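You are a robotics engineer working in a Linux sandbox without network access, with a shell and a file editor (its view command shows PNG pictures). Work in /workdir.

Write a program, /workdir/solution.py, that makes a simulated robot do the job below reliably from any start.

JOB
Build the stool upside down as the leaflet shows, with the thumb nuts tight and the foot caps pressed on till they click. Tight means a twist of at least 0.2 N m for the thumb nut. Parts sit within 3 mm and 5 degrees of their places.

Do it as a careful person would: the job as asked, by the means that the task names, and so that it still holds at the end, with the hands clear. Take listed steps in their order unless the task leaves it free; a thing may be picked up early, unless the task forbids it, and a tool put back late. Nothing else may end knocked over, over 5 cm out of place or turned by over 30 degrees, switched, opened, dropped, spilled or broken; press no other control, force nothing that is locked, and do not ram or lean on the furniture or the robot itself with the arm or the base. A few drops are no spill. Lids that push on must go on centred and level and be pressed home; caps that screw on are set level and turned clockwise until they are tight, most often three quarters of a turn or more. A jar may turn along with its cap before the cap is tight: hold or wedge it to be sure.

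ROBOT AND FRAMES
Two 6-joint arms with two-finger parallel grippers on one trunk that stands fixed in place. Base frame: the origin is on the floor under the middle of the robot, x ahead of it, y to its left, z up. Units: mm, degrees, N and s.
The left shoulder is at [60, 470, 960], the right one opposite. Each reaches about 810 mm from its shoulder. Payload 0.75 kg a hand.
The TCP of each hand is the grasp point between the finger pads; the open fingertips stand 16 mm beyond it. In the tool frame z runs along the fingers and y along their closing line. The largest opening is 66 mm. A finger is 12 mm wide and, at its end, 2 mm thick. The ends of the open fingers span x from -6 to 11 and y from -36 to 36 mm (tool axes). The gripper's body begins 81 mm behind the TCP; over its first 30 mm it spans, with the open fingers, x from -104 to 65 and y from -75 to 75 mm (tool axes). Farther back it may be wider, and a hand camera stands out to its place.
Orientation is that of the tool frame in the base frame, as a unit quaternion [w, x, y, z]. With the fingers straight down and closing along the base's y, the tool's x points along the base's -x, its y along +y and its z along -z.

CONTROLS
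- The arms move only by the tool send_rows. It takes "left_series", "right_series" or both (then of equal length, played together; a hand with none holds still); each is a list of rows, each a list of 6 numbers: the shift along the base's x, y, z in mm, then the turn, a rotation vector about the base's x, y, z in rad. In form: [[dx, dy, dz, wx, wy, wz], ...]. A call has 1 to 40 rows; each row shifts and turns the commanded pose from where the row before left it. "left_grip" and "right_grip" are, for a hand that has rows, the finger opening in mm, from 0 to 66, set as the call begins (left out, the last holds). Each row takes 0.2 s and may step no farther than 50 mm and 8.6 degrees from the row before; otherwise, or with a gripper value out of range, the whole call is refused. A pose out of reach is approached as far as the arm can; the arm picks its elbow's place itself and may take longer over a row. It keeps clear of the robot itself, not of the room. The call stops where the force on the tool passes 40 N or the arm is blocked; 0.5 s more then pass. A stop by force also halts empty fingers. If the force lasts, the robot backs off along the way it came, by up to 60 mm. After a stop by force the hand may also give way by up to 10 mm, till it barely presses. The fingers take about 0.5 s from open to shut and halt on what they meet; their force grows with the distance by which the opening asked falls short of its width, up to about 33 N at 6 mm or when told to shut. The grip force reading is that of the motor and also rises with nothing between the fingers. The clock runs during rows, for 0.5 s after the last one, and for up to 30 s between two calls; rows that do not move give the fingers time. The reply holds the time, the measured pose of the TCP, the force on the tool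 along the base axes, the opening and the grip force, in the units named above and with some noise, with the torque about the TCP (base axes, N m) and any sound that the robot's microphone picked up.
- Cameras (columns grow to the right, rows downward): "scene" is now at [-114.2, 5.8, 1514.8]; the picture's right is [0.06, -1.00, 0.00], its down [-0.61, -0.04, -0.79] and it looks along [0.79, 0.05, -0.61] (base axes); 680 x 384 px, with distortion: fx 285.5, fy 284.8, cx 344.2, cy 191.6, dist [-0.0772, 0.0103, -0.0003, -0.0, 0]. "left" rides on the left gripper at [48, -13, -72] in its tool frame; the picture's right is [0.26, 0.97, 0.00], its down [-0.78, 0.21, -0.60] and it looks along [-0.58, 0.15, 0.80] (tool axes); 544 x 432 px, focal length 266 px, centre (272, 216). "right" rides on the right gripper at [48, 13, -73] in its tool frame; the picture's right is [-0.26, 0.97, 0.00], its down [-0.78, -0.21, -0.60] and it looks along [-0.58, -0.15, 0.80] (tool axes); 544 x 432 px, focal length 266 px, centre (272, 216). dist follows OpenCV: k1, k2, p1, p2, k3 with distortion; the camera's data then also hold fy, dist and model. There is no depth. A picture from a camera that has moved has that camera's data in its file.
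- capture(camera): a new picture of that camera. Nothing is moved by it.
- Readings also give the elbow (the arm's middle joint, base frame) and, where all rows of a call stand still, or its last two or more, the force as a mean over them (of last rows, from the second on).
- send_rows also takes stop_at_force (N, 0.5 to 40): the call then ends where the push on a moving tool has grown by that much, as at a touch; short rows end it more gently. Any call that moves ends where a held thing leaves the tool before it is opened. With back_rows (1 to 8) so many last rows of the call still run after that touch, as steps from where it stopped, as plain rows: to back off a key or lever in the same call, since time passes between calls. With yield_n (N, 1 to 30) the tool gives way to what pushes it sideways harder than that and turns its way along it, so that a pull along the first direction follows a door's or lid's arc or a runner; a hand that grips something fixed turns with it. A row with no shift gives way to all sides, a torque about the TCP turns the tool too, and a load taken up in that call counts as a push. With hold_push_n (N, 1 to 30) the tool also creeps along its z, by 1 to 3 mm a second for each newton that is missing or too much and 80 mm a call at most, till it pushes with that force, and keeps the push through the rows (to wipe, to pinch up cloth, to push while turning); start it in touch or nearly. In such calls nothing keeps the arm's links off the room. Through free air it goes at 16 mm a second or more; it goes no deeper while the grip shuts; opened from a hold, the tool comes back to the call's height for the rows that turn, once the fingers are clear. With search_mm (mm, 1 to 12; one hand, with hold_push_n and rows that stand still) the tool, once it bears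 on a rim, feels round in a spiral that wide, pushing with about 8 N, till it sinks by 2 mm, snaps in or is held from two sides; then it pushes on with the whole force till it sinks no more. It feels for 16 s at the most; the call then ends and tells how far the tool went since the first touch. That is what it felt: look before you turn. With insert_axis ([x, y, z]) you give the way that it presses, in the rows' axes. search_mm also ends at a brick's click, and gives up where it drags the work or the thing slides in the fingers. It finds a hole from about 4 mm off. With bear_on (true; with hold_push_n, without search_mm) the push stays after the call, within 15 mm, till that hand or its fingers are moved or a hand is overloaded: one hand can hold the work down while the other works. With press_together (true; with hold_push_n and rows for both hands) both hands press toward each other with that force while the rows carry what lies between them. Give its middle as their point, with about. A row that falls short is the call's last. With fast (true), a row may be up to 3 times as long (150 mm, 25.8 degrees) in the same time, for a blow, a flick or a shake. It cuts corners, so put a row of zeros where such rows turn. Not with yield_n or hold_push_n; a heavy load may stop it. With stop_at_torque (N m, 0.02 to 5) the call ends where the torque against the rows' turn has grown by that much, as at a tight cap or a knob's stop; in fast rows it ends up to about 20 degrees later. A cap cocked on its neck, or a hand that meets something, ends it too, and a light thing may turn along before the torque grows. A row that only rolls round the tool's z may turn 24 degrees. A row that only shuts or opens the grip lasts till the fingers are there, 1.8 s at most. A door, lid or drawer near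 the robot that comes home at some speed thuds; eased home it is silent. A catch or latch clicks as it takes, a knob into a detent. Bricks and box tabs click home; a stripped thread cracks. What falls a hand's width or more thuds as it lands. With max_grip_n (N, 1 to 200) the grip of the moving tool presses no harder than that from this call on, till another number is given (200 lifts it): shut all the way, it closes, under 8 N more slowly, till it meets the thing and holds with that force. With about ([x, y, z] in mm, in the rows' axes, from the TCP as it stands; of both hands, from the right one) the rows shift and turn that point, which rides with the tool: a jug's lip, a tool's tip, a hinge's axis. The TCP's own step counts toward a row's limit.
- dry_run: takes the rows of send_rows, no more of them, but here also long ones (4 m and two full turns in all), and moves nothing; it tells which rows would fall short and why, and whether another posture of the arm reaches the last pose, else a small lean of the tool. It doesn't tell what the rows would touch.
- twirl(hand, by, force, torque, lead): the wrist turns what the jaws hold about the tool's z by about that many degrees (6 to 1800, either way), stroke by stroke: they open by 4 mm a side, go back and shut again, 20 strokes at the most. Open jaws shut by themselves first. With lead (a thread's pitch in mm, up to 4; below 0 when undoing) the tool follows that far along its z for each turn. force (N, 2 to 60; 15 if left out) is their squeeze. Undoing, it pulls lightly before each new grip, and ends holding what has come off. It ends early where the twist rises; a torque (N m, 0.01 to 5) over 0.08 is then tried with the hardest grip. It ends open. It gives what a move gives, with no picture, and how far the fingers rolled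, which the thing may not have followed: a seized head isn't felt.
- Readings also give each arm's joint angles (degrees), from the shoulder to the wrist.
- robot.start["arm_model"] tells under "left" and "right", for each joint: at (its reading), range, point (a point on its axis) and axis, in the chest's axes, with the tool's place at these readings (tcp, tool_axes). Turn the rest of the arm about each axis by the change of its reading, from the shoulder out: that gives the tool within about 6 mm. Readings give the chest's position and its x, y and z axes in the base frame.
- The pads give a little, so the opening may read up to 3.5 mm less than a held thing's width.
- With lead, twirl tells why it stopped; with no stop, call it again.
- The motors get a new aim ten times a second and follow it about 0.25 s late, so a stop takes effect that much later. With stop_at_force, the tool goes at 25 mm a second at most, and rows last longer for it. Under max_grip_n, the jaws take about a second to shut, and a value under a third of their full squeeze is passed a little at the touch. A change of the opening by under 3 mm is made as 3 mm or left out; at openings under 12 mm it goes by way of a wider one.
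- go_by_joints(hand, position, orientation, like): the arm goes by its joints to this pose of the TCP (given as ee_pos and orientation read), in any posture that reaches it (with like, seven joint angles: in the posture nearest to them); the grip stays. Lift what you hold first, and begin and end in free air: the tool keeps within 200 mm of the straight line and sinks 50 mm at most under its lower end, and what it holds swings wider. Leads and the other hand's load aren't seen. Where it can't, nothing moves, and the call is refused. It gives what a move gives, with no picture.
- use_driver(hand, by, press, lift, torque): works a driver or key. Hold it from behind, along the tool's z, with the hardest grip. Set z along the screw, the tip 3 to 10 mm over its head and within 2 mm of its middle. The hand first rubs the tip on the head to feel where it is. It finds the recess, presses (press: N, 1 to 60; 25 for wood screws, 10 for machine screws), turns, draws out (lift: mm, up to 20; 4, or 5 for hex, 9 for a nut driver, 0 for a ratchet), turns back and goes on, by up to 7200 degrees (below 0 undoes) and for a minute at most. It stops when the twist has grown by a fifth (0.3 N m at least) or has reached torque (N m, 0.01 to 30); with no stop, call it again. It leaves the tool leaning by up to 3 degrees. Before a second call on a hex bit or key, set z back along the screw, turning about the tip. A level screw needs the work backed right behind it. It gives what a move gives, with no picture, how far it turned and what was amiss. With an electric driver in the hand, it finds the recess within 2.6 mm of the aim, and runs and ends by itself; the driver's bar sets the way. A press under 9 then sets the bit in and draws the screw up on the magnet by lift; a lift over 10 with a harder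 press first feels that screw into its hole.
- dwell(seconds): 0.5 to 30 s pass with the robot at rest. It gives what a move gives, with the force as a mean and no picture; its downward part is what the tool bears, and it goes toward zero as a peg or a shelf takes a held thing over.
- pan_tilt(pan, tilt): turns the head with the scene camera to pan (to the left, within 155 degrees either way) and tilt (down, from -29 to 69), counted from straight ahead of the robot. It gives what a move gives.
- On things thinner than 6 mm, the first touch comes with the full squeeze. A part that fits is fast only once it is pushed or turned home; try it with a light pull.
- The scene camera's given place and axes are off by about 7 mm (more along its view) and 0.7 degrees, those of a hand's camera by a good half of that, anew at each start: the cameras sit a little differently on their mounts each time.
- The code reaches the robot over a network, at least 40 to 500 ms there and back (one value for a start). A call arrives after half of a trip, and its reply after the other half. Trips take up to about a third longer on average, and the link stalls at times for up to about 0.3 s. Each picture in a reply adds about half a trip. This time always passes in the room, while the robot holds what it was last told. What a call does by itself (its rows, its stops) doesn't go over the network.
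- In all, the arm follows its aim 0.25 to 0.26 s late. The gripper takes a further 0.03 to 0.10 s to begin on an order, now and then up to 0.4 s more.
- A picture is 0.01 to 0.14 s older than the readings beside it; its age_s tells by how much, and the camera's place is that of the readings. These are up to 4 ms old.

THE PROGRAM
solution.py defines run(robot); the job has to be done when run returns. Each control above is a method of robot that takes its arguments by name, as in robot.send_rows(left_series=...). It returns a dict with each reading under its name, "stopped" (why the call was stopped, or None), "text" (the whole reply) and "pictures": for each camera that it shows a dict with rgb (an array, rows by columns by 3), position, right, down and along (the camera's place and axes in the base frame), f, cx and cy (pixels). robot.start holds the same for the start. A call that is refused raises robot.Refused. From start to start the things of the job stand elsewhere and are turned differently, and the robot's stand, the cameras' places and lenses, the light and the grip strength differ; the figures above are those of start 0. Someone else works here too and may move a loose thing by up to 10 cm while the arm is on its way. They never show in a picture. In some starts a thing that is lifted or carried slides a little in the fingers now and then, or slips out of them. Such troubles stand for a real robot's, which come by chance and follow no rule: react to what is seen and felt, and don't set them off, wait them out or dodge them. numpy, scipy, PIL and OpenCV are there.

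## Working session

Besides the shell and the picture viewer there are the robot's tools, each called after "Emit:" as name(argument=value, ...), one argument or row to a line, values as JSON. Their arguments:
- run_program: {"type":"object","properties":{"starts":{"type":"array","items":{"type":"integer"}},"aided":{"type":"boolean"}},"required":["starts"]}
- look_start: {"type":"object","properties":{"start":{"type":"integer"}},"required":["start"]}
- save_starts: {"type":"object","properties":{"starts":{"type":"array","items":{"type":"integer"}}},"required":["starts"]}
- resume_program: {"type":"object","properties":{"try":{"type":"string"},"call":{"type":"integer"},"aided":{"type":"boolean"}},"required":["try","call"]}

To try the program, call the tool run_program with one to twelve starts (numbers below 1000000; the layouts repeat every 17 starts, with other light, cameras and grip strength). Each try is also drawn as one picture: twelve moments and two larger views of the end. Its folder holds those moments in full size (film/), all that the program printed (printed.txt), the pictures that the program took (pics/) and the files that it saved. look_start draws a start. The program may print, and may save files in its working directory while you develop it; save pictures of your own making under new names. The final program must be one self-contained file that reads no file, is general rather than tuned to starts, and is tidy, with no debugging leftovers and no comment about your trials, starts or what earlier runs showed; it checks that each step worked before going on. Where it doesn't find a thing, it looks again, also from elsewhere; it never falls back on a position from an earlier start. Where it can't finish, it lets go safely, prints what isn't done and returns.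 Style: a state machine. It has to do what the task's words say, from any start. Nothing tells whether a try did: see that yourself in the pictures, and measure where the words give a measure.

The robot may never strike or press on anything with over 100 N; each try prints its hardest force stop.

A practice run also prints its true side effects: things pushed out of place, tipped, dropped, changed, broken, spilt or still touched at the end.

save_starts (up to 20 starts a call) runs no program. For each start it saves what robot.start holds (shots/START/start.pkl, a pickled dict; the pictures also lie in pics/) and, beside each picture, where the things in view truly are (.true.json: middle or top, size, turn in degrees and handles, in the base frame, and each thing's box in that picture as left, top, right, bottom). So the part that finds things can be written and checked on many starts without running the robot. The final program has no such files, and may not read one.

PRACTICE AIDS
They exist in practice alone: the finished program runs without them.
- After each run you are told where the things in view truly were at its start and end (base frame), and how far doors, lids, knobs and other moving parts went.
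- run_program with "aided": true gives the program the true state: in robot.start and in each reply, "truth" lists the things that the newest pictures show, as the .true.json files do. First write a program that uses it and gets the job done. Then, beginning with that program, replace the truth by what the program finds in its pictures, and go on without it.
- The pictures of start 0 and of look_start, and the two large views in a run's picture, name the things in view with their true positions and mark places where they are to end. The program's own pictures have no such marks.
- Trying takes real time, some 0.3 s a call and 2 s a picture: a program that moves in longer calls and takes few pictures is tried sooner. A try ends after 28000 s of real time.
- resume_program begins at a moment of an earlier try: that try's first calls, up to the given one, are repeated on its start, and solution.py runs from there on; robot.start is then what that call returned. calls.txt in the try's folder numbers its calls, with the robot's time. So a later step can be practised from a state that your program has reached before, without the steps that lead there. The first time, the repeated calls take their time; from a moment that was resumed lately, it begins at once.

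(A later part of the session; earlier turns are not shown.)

```bash
cd /workdir && cat src/j_cell.py src/i_room.py
```

```text
# ---------------------------------------------------------------- moving and looking

FINE = spread((0.4, 0.4, 1.5), 0.8)
CREEP = np.r_[0.4, 0.1, 0.4, np.radians([0.3, 1, 0.3])]


class Cell:
    """The robot, its moves and its pictures."""

    def __init__(self, robot):
        self.robot, self.world = robot, World()
        self.belief = self.world.belief
        self.arms = [Arm(name, robot.start, self.belief) for name in SIDES]
        self.head, self.heard = None, ""

    def take_in(self, reply):
        for arm in self.arms:
            arm.read(reply)
        self.heard += "".join(line for line in reply["text"].splitlines() if line.startswith("heard"))
        return reply

    def aim_anew(self, arm, q=None):
        """Sets the arm's command outright, by default so that it rests where it is."""
        q = arm.q if q is None else q
        arm.aim = q - arm.band(q)[0]
        tool = Links(arm.shoulder, arm.aim).tool
        x, y, z, w = Rotation.from_matrix(tool.r).as_quat().tolist()
        self.take_in(self.robot.go_by_joints(hand=arm.name, position=tool.t.tolist(), orientation=[w, x, y, z],
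                                             like=np.insert(arm.aim * arm.signs, 2, 0).tolist()))

    def play(self, arm, rows, grip=None, **options):
        """Sends rows to one arm and returns the reply."""
        if grip is not None:
            options[arm.name + "_grip"] = float(np.clip(grip, 0, 66))
        for first in range(0, len(rows), 40):
            reply = self.take_in(self.robot.send_rows(**{arm.name + "_series": rows[first:first + 40]}, **options))
            if reply["stopped"]:
                self.aim_anew(arm)
                break
        return reply

    def send(self, arm, aims, grip=None):
        """Leads the command through these aims."""
        stopped = self.play(arm, arm.rows(aims), grip)["stopped"]
        if stopped:
            raise Upset(stopped)

    def follow(self, arm, path, grip=None, free=True):
        """Takes the joints through these angles, one set for each row."""
        aims = arm.aims_along(path)
        before = ([arm.q] + path)[max(len(path) - 3, 0)]
        arm.ripple[:], arm.parked = 0, False
        self.send(arm, aims + aims[-1:], grip)
        dbg("  follow", arm.name[0], len(path), "miss", arm.q - path[-1], "F", arm.force)  #DBG
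        if free and abs(arm.q - path[-1]).max() > 4:
            self.aim_anew(arm)
            raise Upset("the arm was held up")
        if free:
            arm.learn(before + arm.q - path[-1] if len(path) > 1 else before, 0.25)

    def nudge(self, arm, shift, free=True):
        """Shifts the command without turning it, which the motors follow more finely."""
        before = arm.q
        aim = solve_joints(arm.shoulder, Links(arm.shoulder, arm.aim).tool.shifted(shift), arm.aim)
        if np.isnan(aim).any():
            raise Upset("out of reach")
        self.send(arm, [aim, aim])
        if free:
            arm.learn(before, 0.0)

    def line(self, arm, goal, step=20.0, grip=None, free=True):
        """Moves the tool straight to this pose, easing in at the end."""
        start, q, path = arm.place, arm.q, []
        twist = goal.minus(start)
        count = int(1.5 * max(np.linalg.norm(twist[:3]) / step, np.linalg.norm(twist[3:]) * 250 / step)) + 1
        for share in np.sin(np.arange(1, count + 1) / count * np.pi / 2):
            q = arm.joints_for(start.nudged(twist * share), q)
            path.append(q)
        self.follow(arm, path, grip, free)

    def travel(self, arm, goal, grip=None):
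        """Takes the tool to this pose round whatever is in the way, with the other arm parked."""
        for other in self.arms:
            if other is not arm:
                self.park(other)
        self._go(arm, goal, grip)

    def park(self, arm):
        if not arm.parked:
            self._go(arm, Pose(about(2, 20 * arm.side) @ DOWN, (300, 600 * arm.side, 1060)))
            arm.parked = True

    def _go(self, arm, goal, grip=None):
        held, beads = arm.held, hand_beads(arm, max(arm.width, grip or 0))
        upright = held.pose.r[:, 2] if held and held.kind is LEG and held.place.lean < 15 else None
        if held:
            beads = np.vstack([beads, thing_beads(held.kind, held.pose)])
        route = Route(Room.of(self.world), arm, arm.joints_for(goal, None), beads, upright)
        dbg("  route", arm.name[0], "to", goal.t, "q", route.q[-1].round(), "length %.0f least gap %.1f" % (route.steps.sum(), route.gaps.min()))  #DBG
        if route.gaps.min() < min(route.gaps[0], route.gaps[-1], 2) - 1:
            raise Upset("no free way")
        self.follow(arm, route.path(32 if upright is not None else 48), grip)

    def steer(self, arm, frame, move, tolerance, free=True):
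        """Makes a small move with a frame on the tool."""
        now = arm.place * frame
        shift, expected = arm.shift_for(now.t, move, tolerance)
        if not free or abs((expected - move) / tolerance).max() < 0.85:
            self.nudge(arm, shift, free)
            dbg("  nudge", D(move), "by", shift, "exp", D(expected), "got", D((arm.place * frame).minus(now)))  #DBG
        else:
            rates = arm.true_links(arm.q)[0].rates(now.t) / tolerance[:, None]
            self.follow(arm, [arm.q + np.linalg.solve(rates.T @ rates + 0.5 * np.eye(6), rates.T @ (move / tolerance))])
            dbg("  joints", D(move), "got", D((arm.place * frame).minus(now)))  #DBG

    def settle(self, arm, frame, goal, tolerance, tries=5):
        """Brings a frame on the tool to its goal. Returns the miss, in tolerances."""
        for _ in range(tries):
            miss = goal.minus(arm.place * frame)
            if np.all(abs(miss) < tolerance):
                break
            self.steer(arm, frame, miss, tolerance)
        return abs(goal.minus(arm.place * frame) / tolerance).max()

    def feel_in(self, arm, frame, goal):
        """Sinks the mouth of a hole over what is to go into it, whose top is at the goal. Tells whether it went in."""
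        touches = 0
        for _ in range(32):
            now = arm.place * frame
            move = np.r_[goal.t - now.t, 0, 0, 0]
            height, pent = -move[2], arm.pent_up(now.t)[2]
            dbg("  feel", D(now.minus(goal)), "pent", arm.pent_up(now.t))  #DBG
            if height < -2.8:
                return True
            if pent < -1.5 and height < 1.2 or pent < -4:
                touches += 1
                move[2] = min(-3 - pent, 0)
                if touches > 3:
                    move[:2] += 0.4 * math.sqrt(touches - 3) * np.array([math.cos(2.4 * touches), math.sin(2.4 * touches)])
            elif np.linalg.norm(move[:2]) > 0.6 and height > 0:
                move[2] = -max(0.4 * (height - 1), 0.3)
            else:
                move[2] = -height - 4
            self.steer(arm, frame, move, FINE, free=False)
        return False

    def lower(self, arm, frame, goal, press=0.0):
        """Lowers a frame on the tool to its goal, or till so much of the way is pent up. Returns the height that is left."""
        for _ in range(14):
            now = arm.place * frame
            move = np.r_[goal.t - now.t, 0, 0, 0]
            height, pent = -move[2], -arm.pent_up(now.t)[2]
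            dbg("  lower", D(now.minus(goal)), "pent", arm.pent_up(now.t), "F", arm.force)  #DBG
            if pent > (press if height < 1.5 else press + 5) or height < (-2.5 if press else 0.8):
                break
            move[2] = -np.clip(max(height, 0) + 1.3 * press - pent, 1.5, 7)
            self.steer(arm, frame, move, FINE, free=False)
        return (arm.place * frame).t[2] - goal.t[2]

    def push(self, arm, point, force):
        """Presses straight down with a point of the tool, from where the arm stands."""
        arm.load, arm.load_at = -force, point
        middle, slack = arm.band(arm.q)
        arm.load = 0.0
        aim = arm.q - middle + slack * (0, 0.5, 0, 0, 0, 0)
        self.send(arm, [arm.aim + (aim - arm.aim) * share for share in (0.4, 0.7, 1, 1)])

    def grip(self, arm, width):
        self.send(arm, [arm.aim] * 3, width)

    def look(self, arm, reach=400.0):
        """Takes a picture with the hand's camera and learns from it. Returns the support of the things in it."""
        picture = arm.develop(self.robot.capture(camera=arm.name)["pictures"][arm.name])
        before = arm.place, arm.held and arm.held.pose  #DBG
        if arm.held:
            self.belief.loosen(arm.held, CREEP, GRIP)
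        support = self.world.study(picture, arm.camera, reach)
        dbg("  look", arm.name[0], D(arm.place.minus(before[0])), " ".join("%s %.2f" % (t.kind.name[:4], s) for t, s in support.items()), *(("| held", support.get(arm.held), D(arm.held.pose.minus(before[1]))) if arm.held else ()))  #DBG
        dbg_look(self, picture, list(support), support)  #DBG
        return support

    def overlook(self):
        """Takes a picture of the whole table with the head's camera and learns from it."""
        if self.head is None:
            self.take_in(self.robot.pan_tilt(pan=0, tilt=52))
        picture = Picture(self.robot.capture(camera="scene")["pictures"]["scene"])
        if self.head is None:
            self.head = Thing(picture.given)
            self.belief.add(self.head, spread(5, 0.5))
            self.world.chart(picture)
        picture.pose = self.head.place
        for arm in self.arms:
            links = arm.true_links(arm.q)[0]
            block = grid(*[(-1, 1)] * 3)
            for ends, radius in (((links.shoulder, links.elbow), 55), ((links.elbow, links.wrist), 45)):
                picture.cover(picture.blocked, np.vstack([end + radius * block for end in ends]))
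            picture.cover(picture.blocked, arm.place(np.vstack([grid((-104, 65), (-75, 75), (-200, -80)), grid([3], (-40, 40), [16])])))
        support = self.world.study(picture, self.head, 1500)
        dbg("  overlook", " ".join("%s %.2f" % (t.kind.name[:4], s) for t, s in support.items()))  #DBG
        dbg_look(self, picture, list(support), support)  #DBG
        return picture


# ---------------------------------------------------------------- keeping clear

ROBOT = Kind("robot", 0, [(-400, 190, -700, 700, 0, 835), (-60, 135, 400, 540, 835, 1020), (-60, 135, -540, -400, 835, 1020)])
BODY_BEADS = [*((0, y, -97, 19) for y in np.linspace(-58, 58, 7)), (-80, 0, -118, 31), (-42, 0, -120, 26), (35, 0, -103, 22),
              (0, 0, -135, 38), (0, 0, -170, 36), (0, 0, -200, 38)]
FOREARM_SHARES, FOREARM_RADIUS = np.linspace(0.12, 0.85, 7), 30.0
DETOURS = grid((0, 60, 130, 220), (-90, 0, 90), (0, 40, 90, 150, 220))


def hand_beads(arm, width):
    """Spheres (x, y, z, radius) that fill the hand, in the tool's frame."""
    beads = [*BODY_BEADS, (48, -13 * arm.side, -83, 17)]
    for depth, side in itertools.product((1.3, 4.5, 9, 15, 22, 31, 42, 55, 70), (1, -1)):
        radius = 1.15 + 0.17 * depth
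        for x in np.linspace(-1.9 - 0.363 * depth + radius, 8.2 + 0.2 * depth - radius, 3):
            beads.append((x, side * (width / 2 + 0.1 * depth + radius), 16.3 - depth, radius))
    return np.array(beads)


def thing_beads(kind, pose):
    """Spheres that fill a thing at this pose."""
    beads = []
    for box in kind.boxes:
        radius = np.ptp(box, axis=1).min() / 2
        axes = [np.linspace(low + radius, high - radius, math.ceil((high - low - 2 * radius) / 20) + 1) for low, high in box]
        beads += [(*point, radius) for point in pose(grid(*axes))]
    return np.array(beads)


def awkwardness(q):
    """The cost of a posture: stretched out, with the wrist straight, or near a joint's end."""
    cost = beyond(-q[..., 2], -50, 12) + beyond(-q[..., 2], -28, 1.5) + beyond(-q[..., 4], -35, 7) + beyond(abs(q[..., 3]), 70, 30)
    cost += np.sum(beyond(q, JOINT_HIGH - 16, 4) + beyond(-q, -JOINT_LOW - 16, 4), -1)
    return np.where(np.isnan(cost), np.inf, cost)


class Room:
    """What stands in the way of an arm."""

    def __init__(self, solids, floor=-np.inf):
        self.solids, self.floor = solids, floor

    @staticmethod
    def of(world, without=None):
        standing = [(t.kind, t.place) for t in world.things if t is not without and not isinstance(t.bearer, Arm)]
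        return Room([(ROBOT, Pose()), *standing], world.table.place.t[2])

    def gaps(self, points):
        """How far each point is from the nearest thing, 100 mm at most."""
        flat = points.reshape(-1, 3)
        gaps = np.minimum(flat[:, 2] - self.floor, 100)
        for kind, place in self.solids:
            corners = place(kind.corners)
            near = np.arange(len(flat))
            for axis in (2, 1, 0):
                values = flat[near, axis]
                near = near[(values > corners[:, axis].min() - 70) & (values < corners[:, axis].max() + 70)]
            local = place.inv(flat[near])[:, None]
            out = np.maximum(kind.boxes[..., 0] - local, local - kind.boxes[..., 1])
            gaps[near] = np.minimum(gaps[near], np.min(np.linalg.norm(np.maximum(out, 0), axis=2) + np.minimum(out.max(2), 0), 1))
        return gaps.reshape(points.shape[:-1])

    def crowding(self, points, radii):
        """The cost of spheres lying nearer to things than is safe; the larger ones need more room."""
        want = 1.2 + 0.45 * radii
        short = np.max(1 - (self.gaps(points) - radii) / want, -1)
        return beyond(short, 0, 0.35) + beyond(short, 0.85, 0.05)

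    def rate(self, arm, q, beads):
        """The cost of each posture, with the hand and the forearm among the things."""
        cost = awkwardness(q)
        fair = cost < 25
        cost[fair] += self.crowding(*arm_beads(arm, q[fair], beads))
        return cost


def arm_beads(arm, q, beads):
    """The centres and radii of the spheres of the hand and the forearm."""
    links = Links(arm.shoulder, q)
    forearm = links.wrist[..., None, :] + FOREARM_SHARES[:, None] * (links.elbow - links.wrist)[..., None, :]
    return np.concatenate([links.tool(beads[:, :3]), forearm], -2), np.r_[beads[:, 3], np.full(len(FOREARM_SHARES), FOREARM_RADIUS)]


class Route:
    """A way for an arm from where it is to a posture, by two points at most that are raised or drawn in."""

    def __init__(self, room, arm, goal, beads, upright=None):
        self.room, self.arm, self.beads, self.upright = room, arm, beads, upright
        start, goal = arm.q + arm.errors[OFFSETS], goal + arm.errors[OFFSETS]
        outs, ins = self._detours(start), self._detours(goal)
        leaving, arriving = self._cost(self._between(start, outs, 9)), self._cost(self._between(ins, goal, 9))
        tips = [Links(arm.shoulder, q).tool.t for q in (outs, ins)]
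        least = leaving[:, None] + arriving + np.linalg.norm(tips[0][:, None] - tips[1], axis=2)
        best, corners = np.inf, (start, goal)
        for i, j in np.transpose(np.unravel_index(np.argsort(least, axis=None)[:400], least.shape)):
            if least[i, j] > 0.8 * best:
                break
            cost = leaving[i] + arriving[j] + self._cost(self._between(outs[i], ins[j], self._count(outs[i], ins[j], 3.0)))
            if cost < best:
                best, corners = cost, (start, outs[i], ins[j], goal)
        self.q = np.vstack([self._between(a, b, self._count(a, b, 1.0)) for a, b in zip(corners, corners[1:])])
        self.steps, self.gaps = self._measure(self.q)

    def _detours(self, q):
        tool = Links(self.arm.shoulder, q).tool
        shifts = DETOURS @ about(2, heading(self.arm.shoulder - tool.t)).T
        found = solve_joints(self.arm.shoulder, Pose(np.tile(tool.r, (len(shifts), 1, 1)), tool.t + shifts), q)
        return np.vstack([q, found[shifts.any(1) & (awkwardness(found) < 12)]])

    @staticmethod
    def _count(a, b, degrees):
        return int(np.max(abs(b - a) * (1, 1, 1, 0.5, 0.5, 0.3)) / degrees) + 3

    def _between(self, a, b, count):
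        """Postures from a to b, with the wrist turned so that what has to stay upright does."""
        q = a[..., None, :] + np.linspace(0, 1, count)[:, None] * (b - a)[..., None, :]
        if self.upright is None:
            return q
        links = Links(self.arm.shoulder, q)
        r = turn(np.cross(links.tool.r @ self.upright, Z).reshape(-1, 3)).reshape(links.tool.r.shape) @ links.tool.r
        righted = solve_joints(self.arm.shoulder, Pose(r, links.wrist + HAND * r[..., 2]), q)
        return np.where(np.isnan(righted), q, righted)

    def _measure(self, q):
        points, radii = arm_beads(self.arm, q, self.beads)
        return np.linalg.norm(np.diff(points, axis=-3), axis=-1).max(-1), np.min(self.room.gaps(points) - radii, -1)

    def _cost(self, q):
        steps, gaps = self._measure(q)
        danger = beyond(-gaps, -30, 10) + 8 * beyond(-gaps, -10, 3) + 0.2 * awkwardness(q)
        return np.sum(steps * (1 + (danger[..., 1:] + danger[..., :-1]) / 2), -1)

    def path(self, fastest):
        """The joint readings for each row: slow near things and at both ends."""
        way = np.r_[0, np.cumsum(self.steps)]
        speed = np.clip(10 + 0.9 * ndimage.minimum_filter1d(self.gaps, 9), 12, fastest)
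        speed = np.minimum(speed, 5 + np.sqrt(22 * np.minimum(way, way[-1] - way)))
        times = np.r_[0, np.cumsum(2 * self.steps / (speed[1:] + speed[:-1]))]
        marks = np.linspace(0, times[-1], int(times[-1]) + 2)[1:]
        return list(np.transpose([np.interp(marks, times, angles) for angles in self.q.T]) - self.arm.errors[OFFSETS])
```

```bash
cd /workdir && cat src/k_plan.py src/e_parts.py src/d_kin.py
```

```text
# ---------------------------------------------------------------- choosing grasps and moves

class Handling:
    """How a kind of thing is gripped: at what height and width, how many ways round, and how far the hand may lean."""

    def __init__(self, height, width, opening, turns, most_tilt, ease, entry=0.0, weight=0.0, standoff=45.0, offsets=(0,), watched=()):
        self.width, self.opening, self.ease, self.entry, self.weight, self.standoff = width, opening, ease, entry, weight, standoff
        self.watched = np.reshape(watched, (-1, 3))
        self.yaws = np.arange(turns) * (360 // turns)
        self.tilts, self.offsets = grid(range(-most_tilt, most_tilt + 1, 5), offsets).T
        leaning = Pose(about(1, self.tilts) @ DOWN, self.offsets[:, None] * X + height * Z) * Pose(None, -GRIP)
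        self.grasps = Pose(about(2, self.yaws)[:, None]) * leaning


HANDLING = {
    SEAT: Handling(0, 5.3, 24, 24, 40, 20),
    LEG: Handling(130, 16, 45, 4, 70, 30, entry=20, weight=6.5, standoff=75,
                  watched=[(0, 0, 8), (40, 0, 16), (0, 40, 16), (85, 0, 16), (0, 85, 16), PLATE_HOLE]),
    STRAP: Handling(3, 23.5, 40, 2, 50, 22, entry=17, weight=1.5, offsets=(-28, -14, 0, 14, 28), watched=[(-70, 0, 5), (70, 0, 5)]),
    WASHER: Handling(1, 18.6, 32, 24, 50, 18, entry=12),
    NUT: Handling(11, 25.1, 38, 24, 45, 18, entry=10),
    CAP: Handling(15, 21.3, 36, 4, 50, 22, entry=18)}
RELAY_COST, WORST_COST, NUT_REACH = 4.0, 60.0, 655.0
STUDS = np.c_[CORNERS * STUD_AT, np.full(4, 33.0)]


class Move:
    """One arm takes a thing with this grasp and leaves it at the goal."""

    def __init__(self, cost, arm, thing, grasp, goal, turn=0):
        self.cost, self.arm, self.thing, self.grasp, self.goal, self.turn = cost, arm, thing, grasp, goal, turn
        self.slot = None


def cheapest(options):
    return min(options, key=lambda option: option.cost)


class Planner:
    """Rates grasps by posture and room, and puts moves together from them."""

    def __init__(self, world, arms, start):
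        self.world, self.arms, self.shunned = world, arms, []
        self.handicaps = {(arm, kind): self._handicap(arm, kind, start["pictures"][arm.name]) for arm in arms for kind in HANDLING}

    @staticmethod
    def _handicap(arm, kind, data):
        """The cost of each grasp wherever the thing is: how near the hand comes to it, and how little the camera sees of it."""
        handling = HANDLING[kind]
        cost = 0.15 * (handling.offsets / 14) ** 2 + beyond(-handling.tilts, 10, 45) + np.zeros((len(handling.yaws), 1))
        if kind is LEG:
            beads = hand_beads(arm, handling.opening)
            cost += Room([(kind, Pose())]).crowding(handling.grasps(beads[:, :3]), beads[:, 3])
        if len(handling.watched):
            picture = Picture(data)
            arm.mask_fingers(picture, handling.width)
            cost += 2.5 * (1 - picture.shows(picture.project(arm.place(handling.grasps.inv(handling.watched)))).mean(-1))
        return cost

    def ratings(self, arm, kind, place, room=None, flat=False):
        """The cost of each grasp on a thing at this place, or at each of these places."""
        handling = HANDLING[kind]
        tools = Pose(place.r[..., None, None, :, :], place.t[..., None, None, :]) * handling.grasps
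        lean = 180 - tools.lean
        cost = self.handicaps[arm, kind] + (lean / handling.ease) ** 2 + (flat and kind is WASHER) * beyond(lean, 15, 5)
        for tool in self.shunned:
            cost = cost + 2.5 * (np.linalg.norm(tools.t - tool.t, axis=-1) < 15) * (np.linalg.norm(tools.r - tool.r, axis=(-2, -1)) < 0.5)
        rise = 4 + (kind is WASHER) * 5 * np.sin(np.radians(lean))[..., None]
        poses = tools.shifted(rise * Z), tools.shifted((handling.entry + 28) * Z), tools * Pose(None, -handling.standoff * Z)
        q = np.stack([solve_joints(arm.shoulder, pose) for pose in poses]) - arm.errors[OFFSETS] * (0, 0, 0, 1, 1, 1)
        if room is None:
            return cost + awkwardness(q).max(0)
        return cost + room.rate(arm, q, hand_beads(arm, handling.opening)).max(0)

    @staticmethod
    def _pairs(kind, first, second):
        """The cost of each way to take a thing at one place and leave it at another."""
        yaws = HANDLING[kind].yaws
        barred = np.where((yaws - yaws[:, None]) % (kind.period or 1), np.inf, 0)
        return first[..., :, None, :] + second[..., None, :, :] + barred[..., None]

    def _move(self, arm, thing, goal, first, second):
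        handling, costs = HANDLING[thing.kind], self._pairs(thing.kind, first, second)
        i, j, style = np.unravel_index(np.argmin(costs), costs.shape)
        cost = min(costs[i, j, style], 1e3) + np.linalg.norm(goal.t - thing.place.t) / 400
        turned = handling.yaws[j] - handling.yaws[i]
        return Move(cost, arm, thing, handling.grasps[i, style], goal * Pose(about(2, turned)), turned)

    def _takes(self, thing):
        return self._both(thing, thing.place, self.world.lies_flat(thing))

    def _both(self, thing, place, flat=False):
        room = Room.of(self.world, thing)
        return {arm: self.ratings(arm, thing.kind, place, room, flat) for arm in self.arms}

    def next_move(self, things, slots):
        """Shares the things out among the slots and returns the move to make first: into a slot, or to a spot on the way."""
        kind, seat = things[0].kind, self.world.seat.place
        takes = {thing: self._takes(thing) for thing in things}
        leaves = {(thing, slot): self._both(thing, seat * slot.pose) for thing in things for slot in slots}
        direct = [[cheapest(self._move(arm, thing, seat * slot.pose, takes[thing][arm], leaves[thing, slot][arm]) for arm in self.arms)
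                   for slot in slots] for thing in things]
        apart = [[min(c.min() for c in takes[thing].values()) + min(c.min() for c in leaves[thing, slot].values())
                  + np.linalg.norm(thing.place.t - seat(slot.pose.t)) / 100 + RELAY_COST for slot in slots] for thing in things]
        costs = np.minimum([[move.cost for move in row] for row in direct], apart)
        pairs = zip(*optimize.linear_sum_assignment(costs))
        i, j = min(pairs, key=lambda pair: costs[pair] - seat(slots[pair[1]].pose.t)[0] / (10 if kind is LEG else 100))
        move = direct[i][j]
        move.slot = slots[j]
        dbg("  direct", kind.name, things[i].place.t, "->", move.goal.t, move.arm.name, "%.1f" % move.cost, "apart %.1f" % apart[i][j])  #DBG
        if move.cost < apart[i][j] - np.linalg.norm(move.goal.t - things[i].place.t) / 100 + 2:
            return move
        return cheapest([move, self.to_spot(things[i], leaves[things[i], slots[j]])])

    def _spots(self, thing, keep_out):
        """Free places on the table and the seat, with the thing turned in several ways."""
        world, kind, room = self.world, thing.kind, Room.of(self.world, thing)
        points = grid(range(250, 660, 30), range(-570, 571, 30), [world.table.place.t[2]])
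        points = np.array([p for p in points if not world.over_seat(p) and world.inside_table(p) > 25 + kind.radius]).reshape(-1, 3)
        if keep_out is None and kind is not LEG:
            points = np.vstack([points, world.seat.place(grid(range(-120, 121, 20), range(-120, 121, 20), [SEAT_TOP]))])
        if keep_out is not None:
            points = points[[not keep_out(p, kind.radius + 10) for p in points]]
        disc = grid(range(-104, 105, 8), range(-104, 105, 8), (4, 16))
        points = points[room.gaps(points[:, None] + disc[np.linalg.norm(disc[:, :2], axis=1) < kind.radius + 12]).min(1) > 3.5]
        yaws = np.arange(0, kind.period or 1, 30)
        middles = Pose(np.tile(about(2, yaws), (len(points), 1, 1)), np.repeat(points, len(yaws), 0))
        return middles * Pose(None, -kind.middle * (1, 1, 0))

    def to_spot(self, thing, leaves=None, keep_out=None):
        """The move to the free spot from which the thing is best taken on."""
        kind, takes = thing.kind, self._takes(thing)

        def onward(there):
            if leaves is None:
                return np.min([costs.min((-2, -1)) for costs in there.values()], 0)
            return np.min([self._pairs(kind, there[arm], leaves[arm]).min((-3, -2, -1)) for arm in self.arms], 0)

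        spots = self._spots(thing, keep_out)
        there = {arm: self.ratings(arm, kind, spots, None, True) for arm in self.arms}
        rough = np.min([self._pairs(kind, takes[arm], there[arm]).min((-3, -2, -1)) for arm in self.arms], 0) + onward(there)
        rough += np.linalg.norm(spots.t - thing.place.t, axis=1) / 400
        best = Move(np.inf, None, thing, None, None)
        for k in np.argsort(rough)[:40]:
            if rough[k] + RELAY_COST + 0.5 > best.cost:
                break
            there = self._both(thing, spots[k], True)
            move = cheapest(self._move(arm, thing, spots[k], takes[arm], there[arm]) for arm in self.arms)
            move.cost += onward(there) + RELAY_COST
            best = cheapest([best, move])
        return best

    def put_away(self, arm):
        """The move that leaves what the arm holds on a free spot."""
        thing = arm.held
        spots = self._spots(thing, None)
        q = solve_joints(arm.shoulder, spots.shifted(7 * Z) * thing.pose.inv)
        costs = Room.of(self.world).rate(arm, q, hand_beads(arm, HANDLING[thing.kind].opening))
        costs += self.ratings(arm, thing.kind, spots, None, True).min((-2, -1)) + np.linalg.norm(spots.t - thing.place.t, axis=1) / 100
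        return Move(costs.min(), arm, thing, thing.pose.inv, spots[np.argmin(costs)])

    def shun(self, move, at_start):
        """Makes the grasp of a move that went wrong dearer, where the thing was taken or where it was to go."""
        if move and move.grasp and (at_start or move.goal):
            self.shunned.append((move.thing.place if at_start else move.goal) * move.grasp)

    def stud_reach(self, shifts):
        """How far the worst stud is from its nearer shoulder, after each of these shifts of the seat."""
        studs = self.world.seat.place(STUDS) + np.asarray(shifts)[..., None, :]
        return np.min([np.linalg.norm((studs - arm.shoulder)[..., :2], axis=-1) for arm in self.arms], 0).max(-1)

    def swept_gap(self, points, shifts):
        """How near the seat's rim comes to these points along each of these shifts."""
        ways = np.linspace(0.2, 1, 5)[:, None, None] * np.asarray(shifts)[..., None, None, :]
        return np.min(abs(self.world.seat.place.inv(points - ways)[..., :2]).max(-1), (-2, -1)) - SEAT_HALF

    def seat_shift(self):
        """The shift that brings all studs within reach, and the things that stand in its way."""
        world, shifts = self.world, grid(range(-200, 1, 10), range(-120, 121, 10), [0])
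        front = world.seat.place(grid((-150, 150), (-150, 150), [0])) + shifts[:, None]
        overhang = np.array([-min(world.inside_table(corner) for corner in corners) for corners in front])
        cost = np.linalg.norm(shifts, axis=1) / 40 + beyond(self.stud_reach(shifts), NUT_REACH - 10, 5)
        cost += beyond(overhang, 10, 20) + beyond(-front[..., 0].min(1), -255, 10)
        in_the_way = {}
        for thing in world.things:
            if thing.bearer is world.table and thing is not world.seat:
                beads = thing_beads(thing.kind, thing.place)
                beads = beads[beads[:, 2] - beads[:, 3] < world.table.place.t[2] + SEAT_TOP + 5]
                gap = self.swept_gap(beads[:, :3], shifts) - beads[:, 3].max()
                want = min(16, self.swept_gap(beads[:, :3], np.zeros(3)) - beads[:, 3].max() - 2)
                if thing.kind in (LEG, NUT, CAP):
                    in_the_way[thing] = gap < want
                    cost += 1.5 * (gap < want)
                else:
                    cost += beyond(-gap, -want, 3)
        best = np.argmin(cost)
        return shifts[best], [thing for thing, hit in in_the_way.items() if hit[best]]

    def stud_pinch(self, stud):
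        """The arm and the grasp, in the seat's frame, with which this stud is best pinched."""
        seat, options = self.world.seat, []
        for arm in self.arms:
            costs = self.ratings(arm, SEAT, seat.place * Pose(None, stud), Room.of(self.world))
            grasp = Pose(None, stud) * HANDLING[SEAT].grasps[np.unravel_index(np.argmin(costs), costs.shape)]
            options.append(Move(costs.min(), arm, seat, grasp, None))
        return cheapest(options)

    def strokes(self, nut):
        """The arm, the tool's pose in mid stroke and the stroke's angle with which the nut is best turned."""
        tilts, bearings = np.vstack([(0, 0), grid((5, 10, 14, 18, 21), range(0, 360, 20))]).T
        leans = about(2, bearings) @ about(1, tilts) @ about(2, -bearings) @ DOWN
        rolled = Pose(leans[:, None] @ about(2, np.arange(0, 360, 10)), nut.place((0, 0, 11))) * Pose(None, -GRIP * Z)
        room, best = Room.of(self.world, nut), (np.inf, None, None, 0)
        for arm in self.arms:
            beads = hand_beads(arm, HANDLING[NUT].opening)
            low, high, back = (room.rate(arm, solve_joints(arm.shoulder, pose) - arm.errors[OFFSETS] * (0, 0, 0, 1, 1, 1), beads)
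                               for pose in (rolled.shifted(-5 * Z), rolled, rolled * Pose(None, -45 * Z)))
            for count in (5, 7, 9, 11, 13):
                angle = 10 * (count - 1)
                costs = np.maximum(ndimage.maximum_filter1d(np.minimum(np.maximum(low, high), 1e3), count, 1, mode="wrap"), back)
                costs += (tilts[:, None] / 14) ** 2 + 250 / angle
                index = np.unravel_index(np.argmin(costs), costs.shape)
                best = min(best, (costs[index], arm, rolled[index], angle), key=lambda option: option[0])
        dbg("  strokes", "%.1f" % best[0], best[1].name, "tilt %.0f" % (180 - best[2].lean), best[3])  #DBG
        return best[1:]

    def view(self, point, shunned=()):
        """An arm and a pose of its tool from which its camera sees this point, away from the places that are shunned."""
        yaws, tilts, ranges = grid(range(0, 360, 30), range(-45, 46, 15), (170, 240, 320)).T
        ahead = ranges[:, None] * (-0.24, 0, 0.97) + (48, 0, -72)
        tools = Pose(about(2, yaws) @ about(1, tilts) @ DOWN, point) * Pose(None, -ahead)
        eyes, room = tools((48, 0, -72)), Room.of(self.world)
        sight_lines = point + unit(eyes - point)[:, None] * np.arange(30, 260, 8)[:, None]
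        cost = ranges / 100 + beyond(-unit(eyes - point)[:, 2], -0.9, 0.15) + 6 * (room.gaps(sight_lines).min(1) < 5)
        cost += sum(4.0 * (np.linalg.norm(eyes - eye, axis=1) < 90) for eye in shunned)
        options = []
        for arm in self.arms:
            costs = cost + room.rate(arm, solve_joints(arm.shoulder, tools), hand_beads(arm, 66) + (0, 0, 0, 12)) + 1.5 * arm.parked
            options.append(Move(costs.min(), arm, None, None, tools[np.argmin(costs)]))
        return cheapest(options)


# ---------------------------------------------------------------- the parts

SEAT_HALF, SEAT_TOP, STUD_TOP, STUD_AT, POST_AT = 150.0, 22.0, 42.0, 70.0, 125.0
POST_TOP, PLATE_TOP, STRAP_TOP, WASHER_TOP, NUT_TOP, CAP_TOP, CAP_DEPTH = 178.0, 3.0, 5.0, 2.0, 17.0, 24.0, 18.0
REST_TOP, PEG_TOP, PEGS = 14.0, 18.0, (-75, -25, 25, 75)
PLATE_HOLE = np.array([55.0, 55.0, 0.0])
CORNERS = np.array([(-1, -1), (1, -1), (1, 1), (-1, 1)])


class Kind:
    """A kind of thing: its shape, the boxes that it fills, and points inside and outside by which it is spotted."""

    def __init__(self, name, period, boxes, shape=(), paint=None, inside=(), outside=()):
        self.name, self.period, self.shape, self.paint = name, period, shape, paint
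        self.boxes = np.array(boxes, float).reshape(-1, 3, 2)
        self.inside, self.outside = (np.vstack(p) if p else None for p in (inside, outside))
        self.corners = np.vstack([grid(*box) for box in self.boxes])
        self.middle = (self.corners.min(0) + self.corners.max(0)) / 2
        self.radius = np.linalg.norm((self.corners - self.middle)[:, :2], axis=1).max()
        self.least_support = 0.2 if paint == "black" else 0.3


def seat_kind():
    levels = [(2, 0), (0, 2), (0, SEAT_TOP - 2), (2, SEAT_TOP)]
    shape = [Solid([(rounded_square(SEAT_HALF - inset, 12 - inset), z) for inset, z in levels], "wood")]
    boxes = [(-SEAT_HALF, SEAT_HALF, -SEAT_HALF, SEAT_HALF, 0, SEAT_TOP)]
    for x, y in CORNERS * STUD_AT:
        shape.append(turned([(3, SEAT_TOP), (3, STUD_TOP - 0.8), (2.2, STUD_TOP)], "steel", (x, y), 16))
        boxes.append((x - 3, x + 3, y - 3, y + 3, SEAT_TOP, STUD_TOP))
    for corner, place in itertools.product(CORNERS, ((125, 49), (49, 125))):
        shape.append(turned([(2, SEAT_TOP), (2, 29), (0.8, 31)], "steel", corner * place, 8))
    return Kind("seat", 90, boxes, shape, "wood", [along(rounded_square(142, 12), SEAT_TOP, 40), along(circle(50), SEAT_TOP, 8)],
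                [along(rounded_square(165, 20), 11, 40)])


def leg_kind():
    plate = np.array([[8, 8], [82, 8], [82, 66], [66, 82], [8, 82]], float)
    shape = [prism(rounded_square(8, 1.2, 2), 0, POST_TOP, "gold"),
             prism(oblong(8, 88, -7.8, 7.8), 0, 15.8, "gold"), prism(oblong(-7.8, 7.8, 8, 88), 0, 15.8, "gold"),
             prism(plate, 0, PLATE_TOP, "gold"), Hole(PLATE_HOLE + PLATE_TOP * Z, 3.4, "gold"),
             Hole((76, 0, 16), 2.3, "gold"), Hole((0, 76, 16), 2.3, "gold")]
    boxes = [(-8, 8, -8, 8, 0, POST_TOP), (8, 88, -8, 8, 0, 16), (-8, 8, 8, 88, 0, 16), (8, 82, 8, 82, 0, PLATE_TOP)]
    inside = [grid([0], [0], range(30, 171, 10)), along(oblong(0, 73, 0, 73), 6, 20), along(circle(18, (38, 38)), 6, 4)]
    outside = [along(oblong(-22, 98, -22, 98), 6, 28), grid((-15, 15), (-15, 15), (90, 130, 170))]
    return Kind("leg", 360, boxes, shape, "gold", inside, outside)


SEAT, LEG = seat_kind(), leg_kind()
STRAP = Kind("strap", 180, (-85, 85, -12, 12, 0, STRAP_TOP),
             [prism(oblong(-85, 85, -12, 12), 0, STRAP_TOP, "black", False),
              *(Hole((x, 0, STRAP_TOP), 4.4, "black") for x in (-STUD_AT, STUD_AT))],
             "black", [along(oblong(-80, 80, -7, 7), 4, 30)], [along(oblong(-93, 93, -20, 20), 4, 40)])
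WASHER = Kind("washer", 0, (-9, 9, -9, 9, 0, WASHER_TOP),
              [turned([(10, 0), (10, WASHER_TOP)], "steel"), Hole((0, 0, WASHER_TOP), 3.5, "steel")],
              "steel", [along(circle(7), 2, 12)], [along(circle(14), 2, 16)])
NUT = Kind("nut", 0, (-12, 12, -12, 12, 0, NUT_TOP),
           [turned([(13, 7), (13, NUT_TOP - 1), (12, NUT_TOP)], "black"), turned([(7, 0), (7, 7)], "black"),
            Hole((0, 0, NUT_TOP), 3.4, "black")],
           "black", [along(circle(9), 12, 12), along(circle(4), 12, 4)], [along(circle(23), 12, 20)])
CAP = Kind("cap", 90, (-11, 11, -11, 11, 0, CAP_TOP), [prism(oblong(-10.9, 10.9, -10.9, 10.9), 0, CAP_TOP - 0.2, "black")],
           "black", [NUT.inside], [NUT.outside])
RACK = Kind("washer board", 180, [(-100, 100, -18, 18, 0, 6), *((x - 4, x + 4, -4, 4, 0, 21) for x in PEGS)],
            [prism(oblong(-100, 100, -18, 18), 0, 6, "wood", False)],
            "wood", [along(oblong(-95, 95, -12, 12), 6, 30)], [along(oblong(-110, 110, -28, 28), 6, 40)])
REST = Kind("strap rest", 180, [(x - 7, x + 7, -30, 30, 0, REST_TOP) for x in (-46, 46)])
LEAFLET = Kind("leaflet", 360, [(15 * k, 130 - 15 * k, -212, 212, 100 * k, 100 * k + 100) for k in range(3)], (), "steel",
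               [grid([3], np.linspace(-200, 200, 21), [8]), grid([10], (-204, -198, 198, 204), [30])],
               [grid([-12], np.linspace(-200, 200, 21), [0]), grid([10], (-232, -222, 222, 232), [30])])


# ---------------------------------------------------------------- the arm's links

SIDES = {"left": 1, "right": -1}
UPPER_ARM, FOREARM, HAND = np.array([59.55, 0, 300.0]), 300.0, 199.72
TOOL_AXES = np.array([-Z, Y, X]).T
DOWN = np.diag([-1.0, 1.0, -1.0])
JOINT_LOW = np.array([-175, -104, 2, -175, -105, -175.0])
JOINT_HIGH = np.array([175, 70, 178, 175, 126, 175.0])


class Links:
    """Where the links of an arm lie, for one set of angles or an array of them."""

    def __init__(self, shoulder, q):
        waist = about(2, q[..., 0])
        self.shoulder = shoulder
        self.elbow = shoulder + waist @ about(1, q[..., 1]) @ UPPER_ARM
        fore = waist @ about(1, q[..., 1] + q[..., 2] - 90)
        self.wrist = self.elbow + FOREARM * fore[..., 0]
        hand = fore @ about(0, q[..., 3]) @ about(1, q[..., 4])
        self.tool = Pose(hand @ about(0, q[..., 5]) @ TOOL_AXES, self.wrist + HAND * hand[..., 0])
        self.frames = waist, fore, hand

    @property
    def axes(self):
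        waist, fore, hand = self.frames
        return np.array([Z, waist[:, 1], waist[:, 1], fore[:, 0], hand[:, 1], hand[:, 0]])

    @property
    def pivots(self):
        return np.array([self.shoulder, self.shoulder, self.elbow, self.wrist, self.wrist, self.wrist])

    def rates(self, point):
        """The shift of a point on the hand and its turn, for each degree of each joint."""
        axes = self.axes
        return np.radians(np.c_[np.cross(axes, point - self.pivots), axes].T)

    def moments(self, point):
        """The torque on each joint, in N m, of one newton hung from this point."""
        axes, levers = self.axes, point - self.pivots
        return (levers[:, 0] * axes[:, 1] - levers[:, 1] * axes[:, 0]) / 1000

    def loads(self):
        """The torque of the arm's own weight on each joint, in N m."""
        upper = 7.8 * self.moments(0.3 * self.shoulder + 0.7 * self.elbow) * (1, 1, 0, 0, 0, 0)
        fore = 7.4 * self.moments(0.37 * self.elbow + 0.63 * self.wrist) * (1, 1, 1, 0, 0, 0)
        return upper + fore + 7.0 * self.moments(self.tool((-10, 0, -122)))


def solve_joints(shoulder, tool, near=None):
    """The angles that give this pose, elbow up; not numbers where the wrist is out of reach."""
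    d = tool.t - HAND * tool.r[..., 2] - shoulder
    span, upper = np.linalg.norm(d, axis=-1), np.linalg.norm(UPPER_ARM)
    span = np.where((span > 100) & (span < upper + FOREARM - 0.5), span, np.nan)
    rise = np.degrees(np.arcsin(d[..., 2] / span))
    kink = math.degrees(math.atan2(UPPER_ARM[0], UPPER_ARM[2]))
    at_shoulder = np.degrees(np.arccos((upper ** 2 + span ** 2 - FOREARM ** 2) / (2 * upper * span)))
    at_wrist = np.degrees(np.arccos((FOREARM ** 2 + span ** 2 - upper ** 2) / (2 * FOREARM * span)))
    q1, q2, pitch = heading(d), 90 - kink - rise - at_shoulder, at_wrist - rise
    m = (about(2, q1) @ about(1, pitch)).swapaxes(-1, -2) @ tool.r @ TOOL_AXES.T
    wrist = np.degrees([np.arctan2(m[..., 1, 0], -m[..., 2, 0]), np.arccos(np.clip(m[..., 0, 0], -1, 1)),
                        np.arctan2(m[..., 0, 1], m[..., 0, 2])])
    q = np.stack([q1, q2, pitch + 90 - q2, *wrist], -1)
    return q if near is None else near + wrap(q - near)
```

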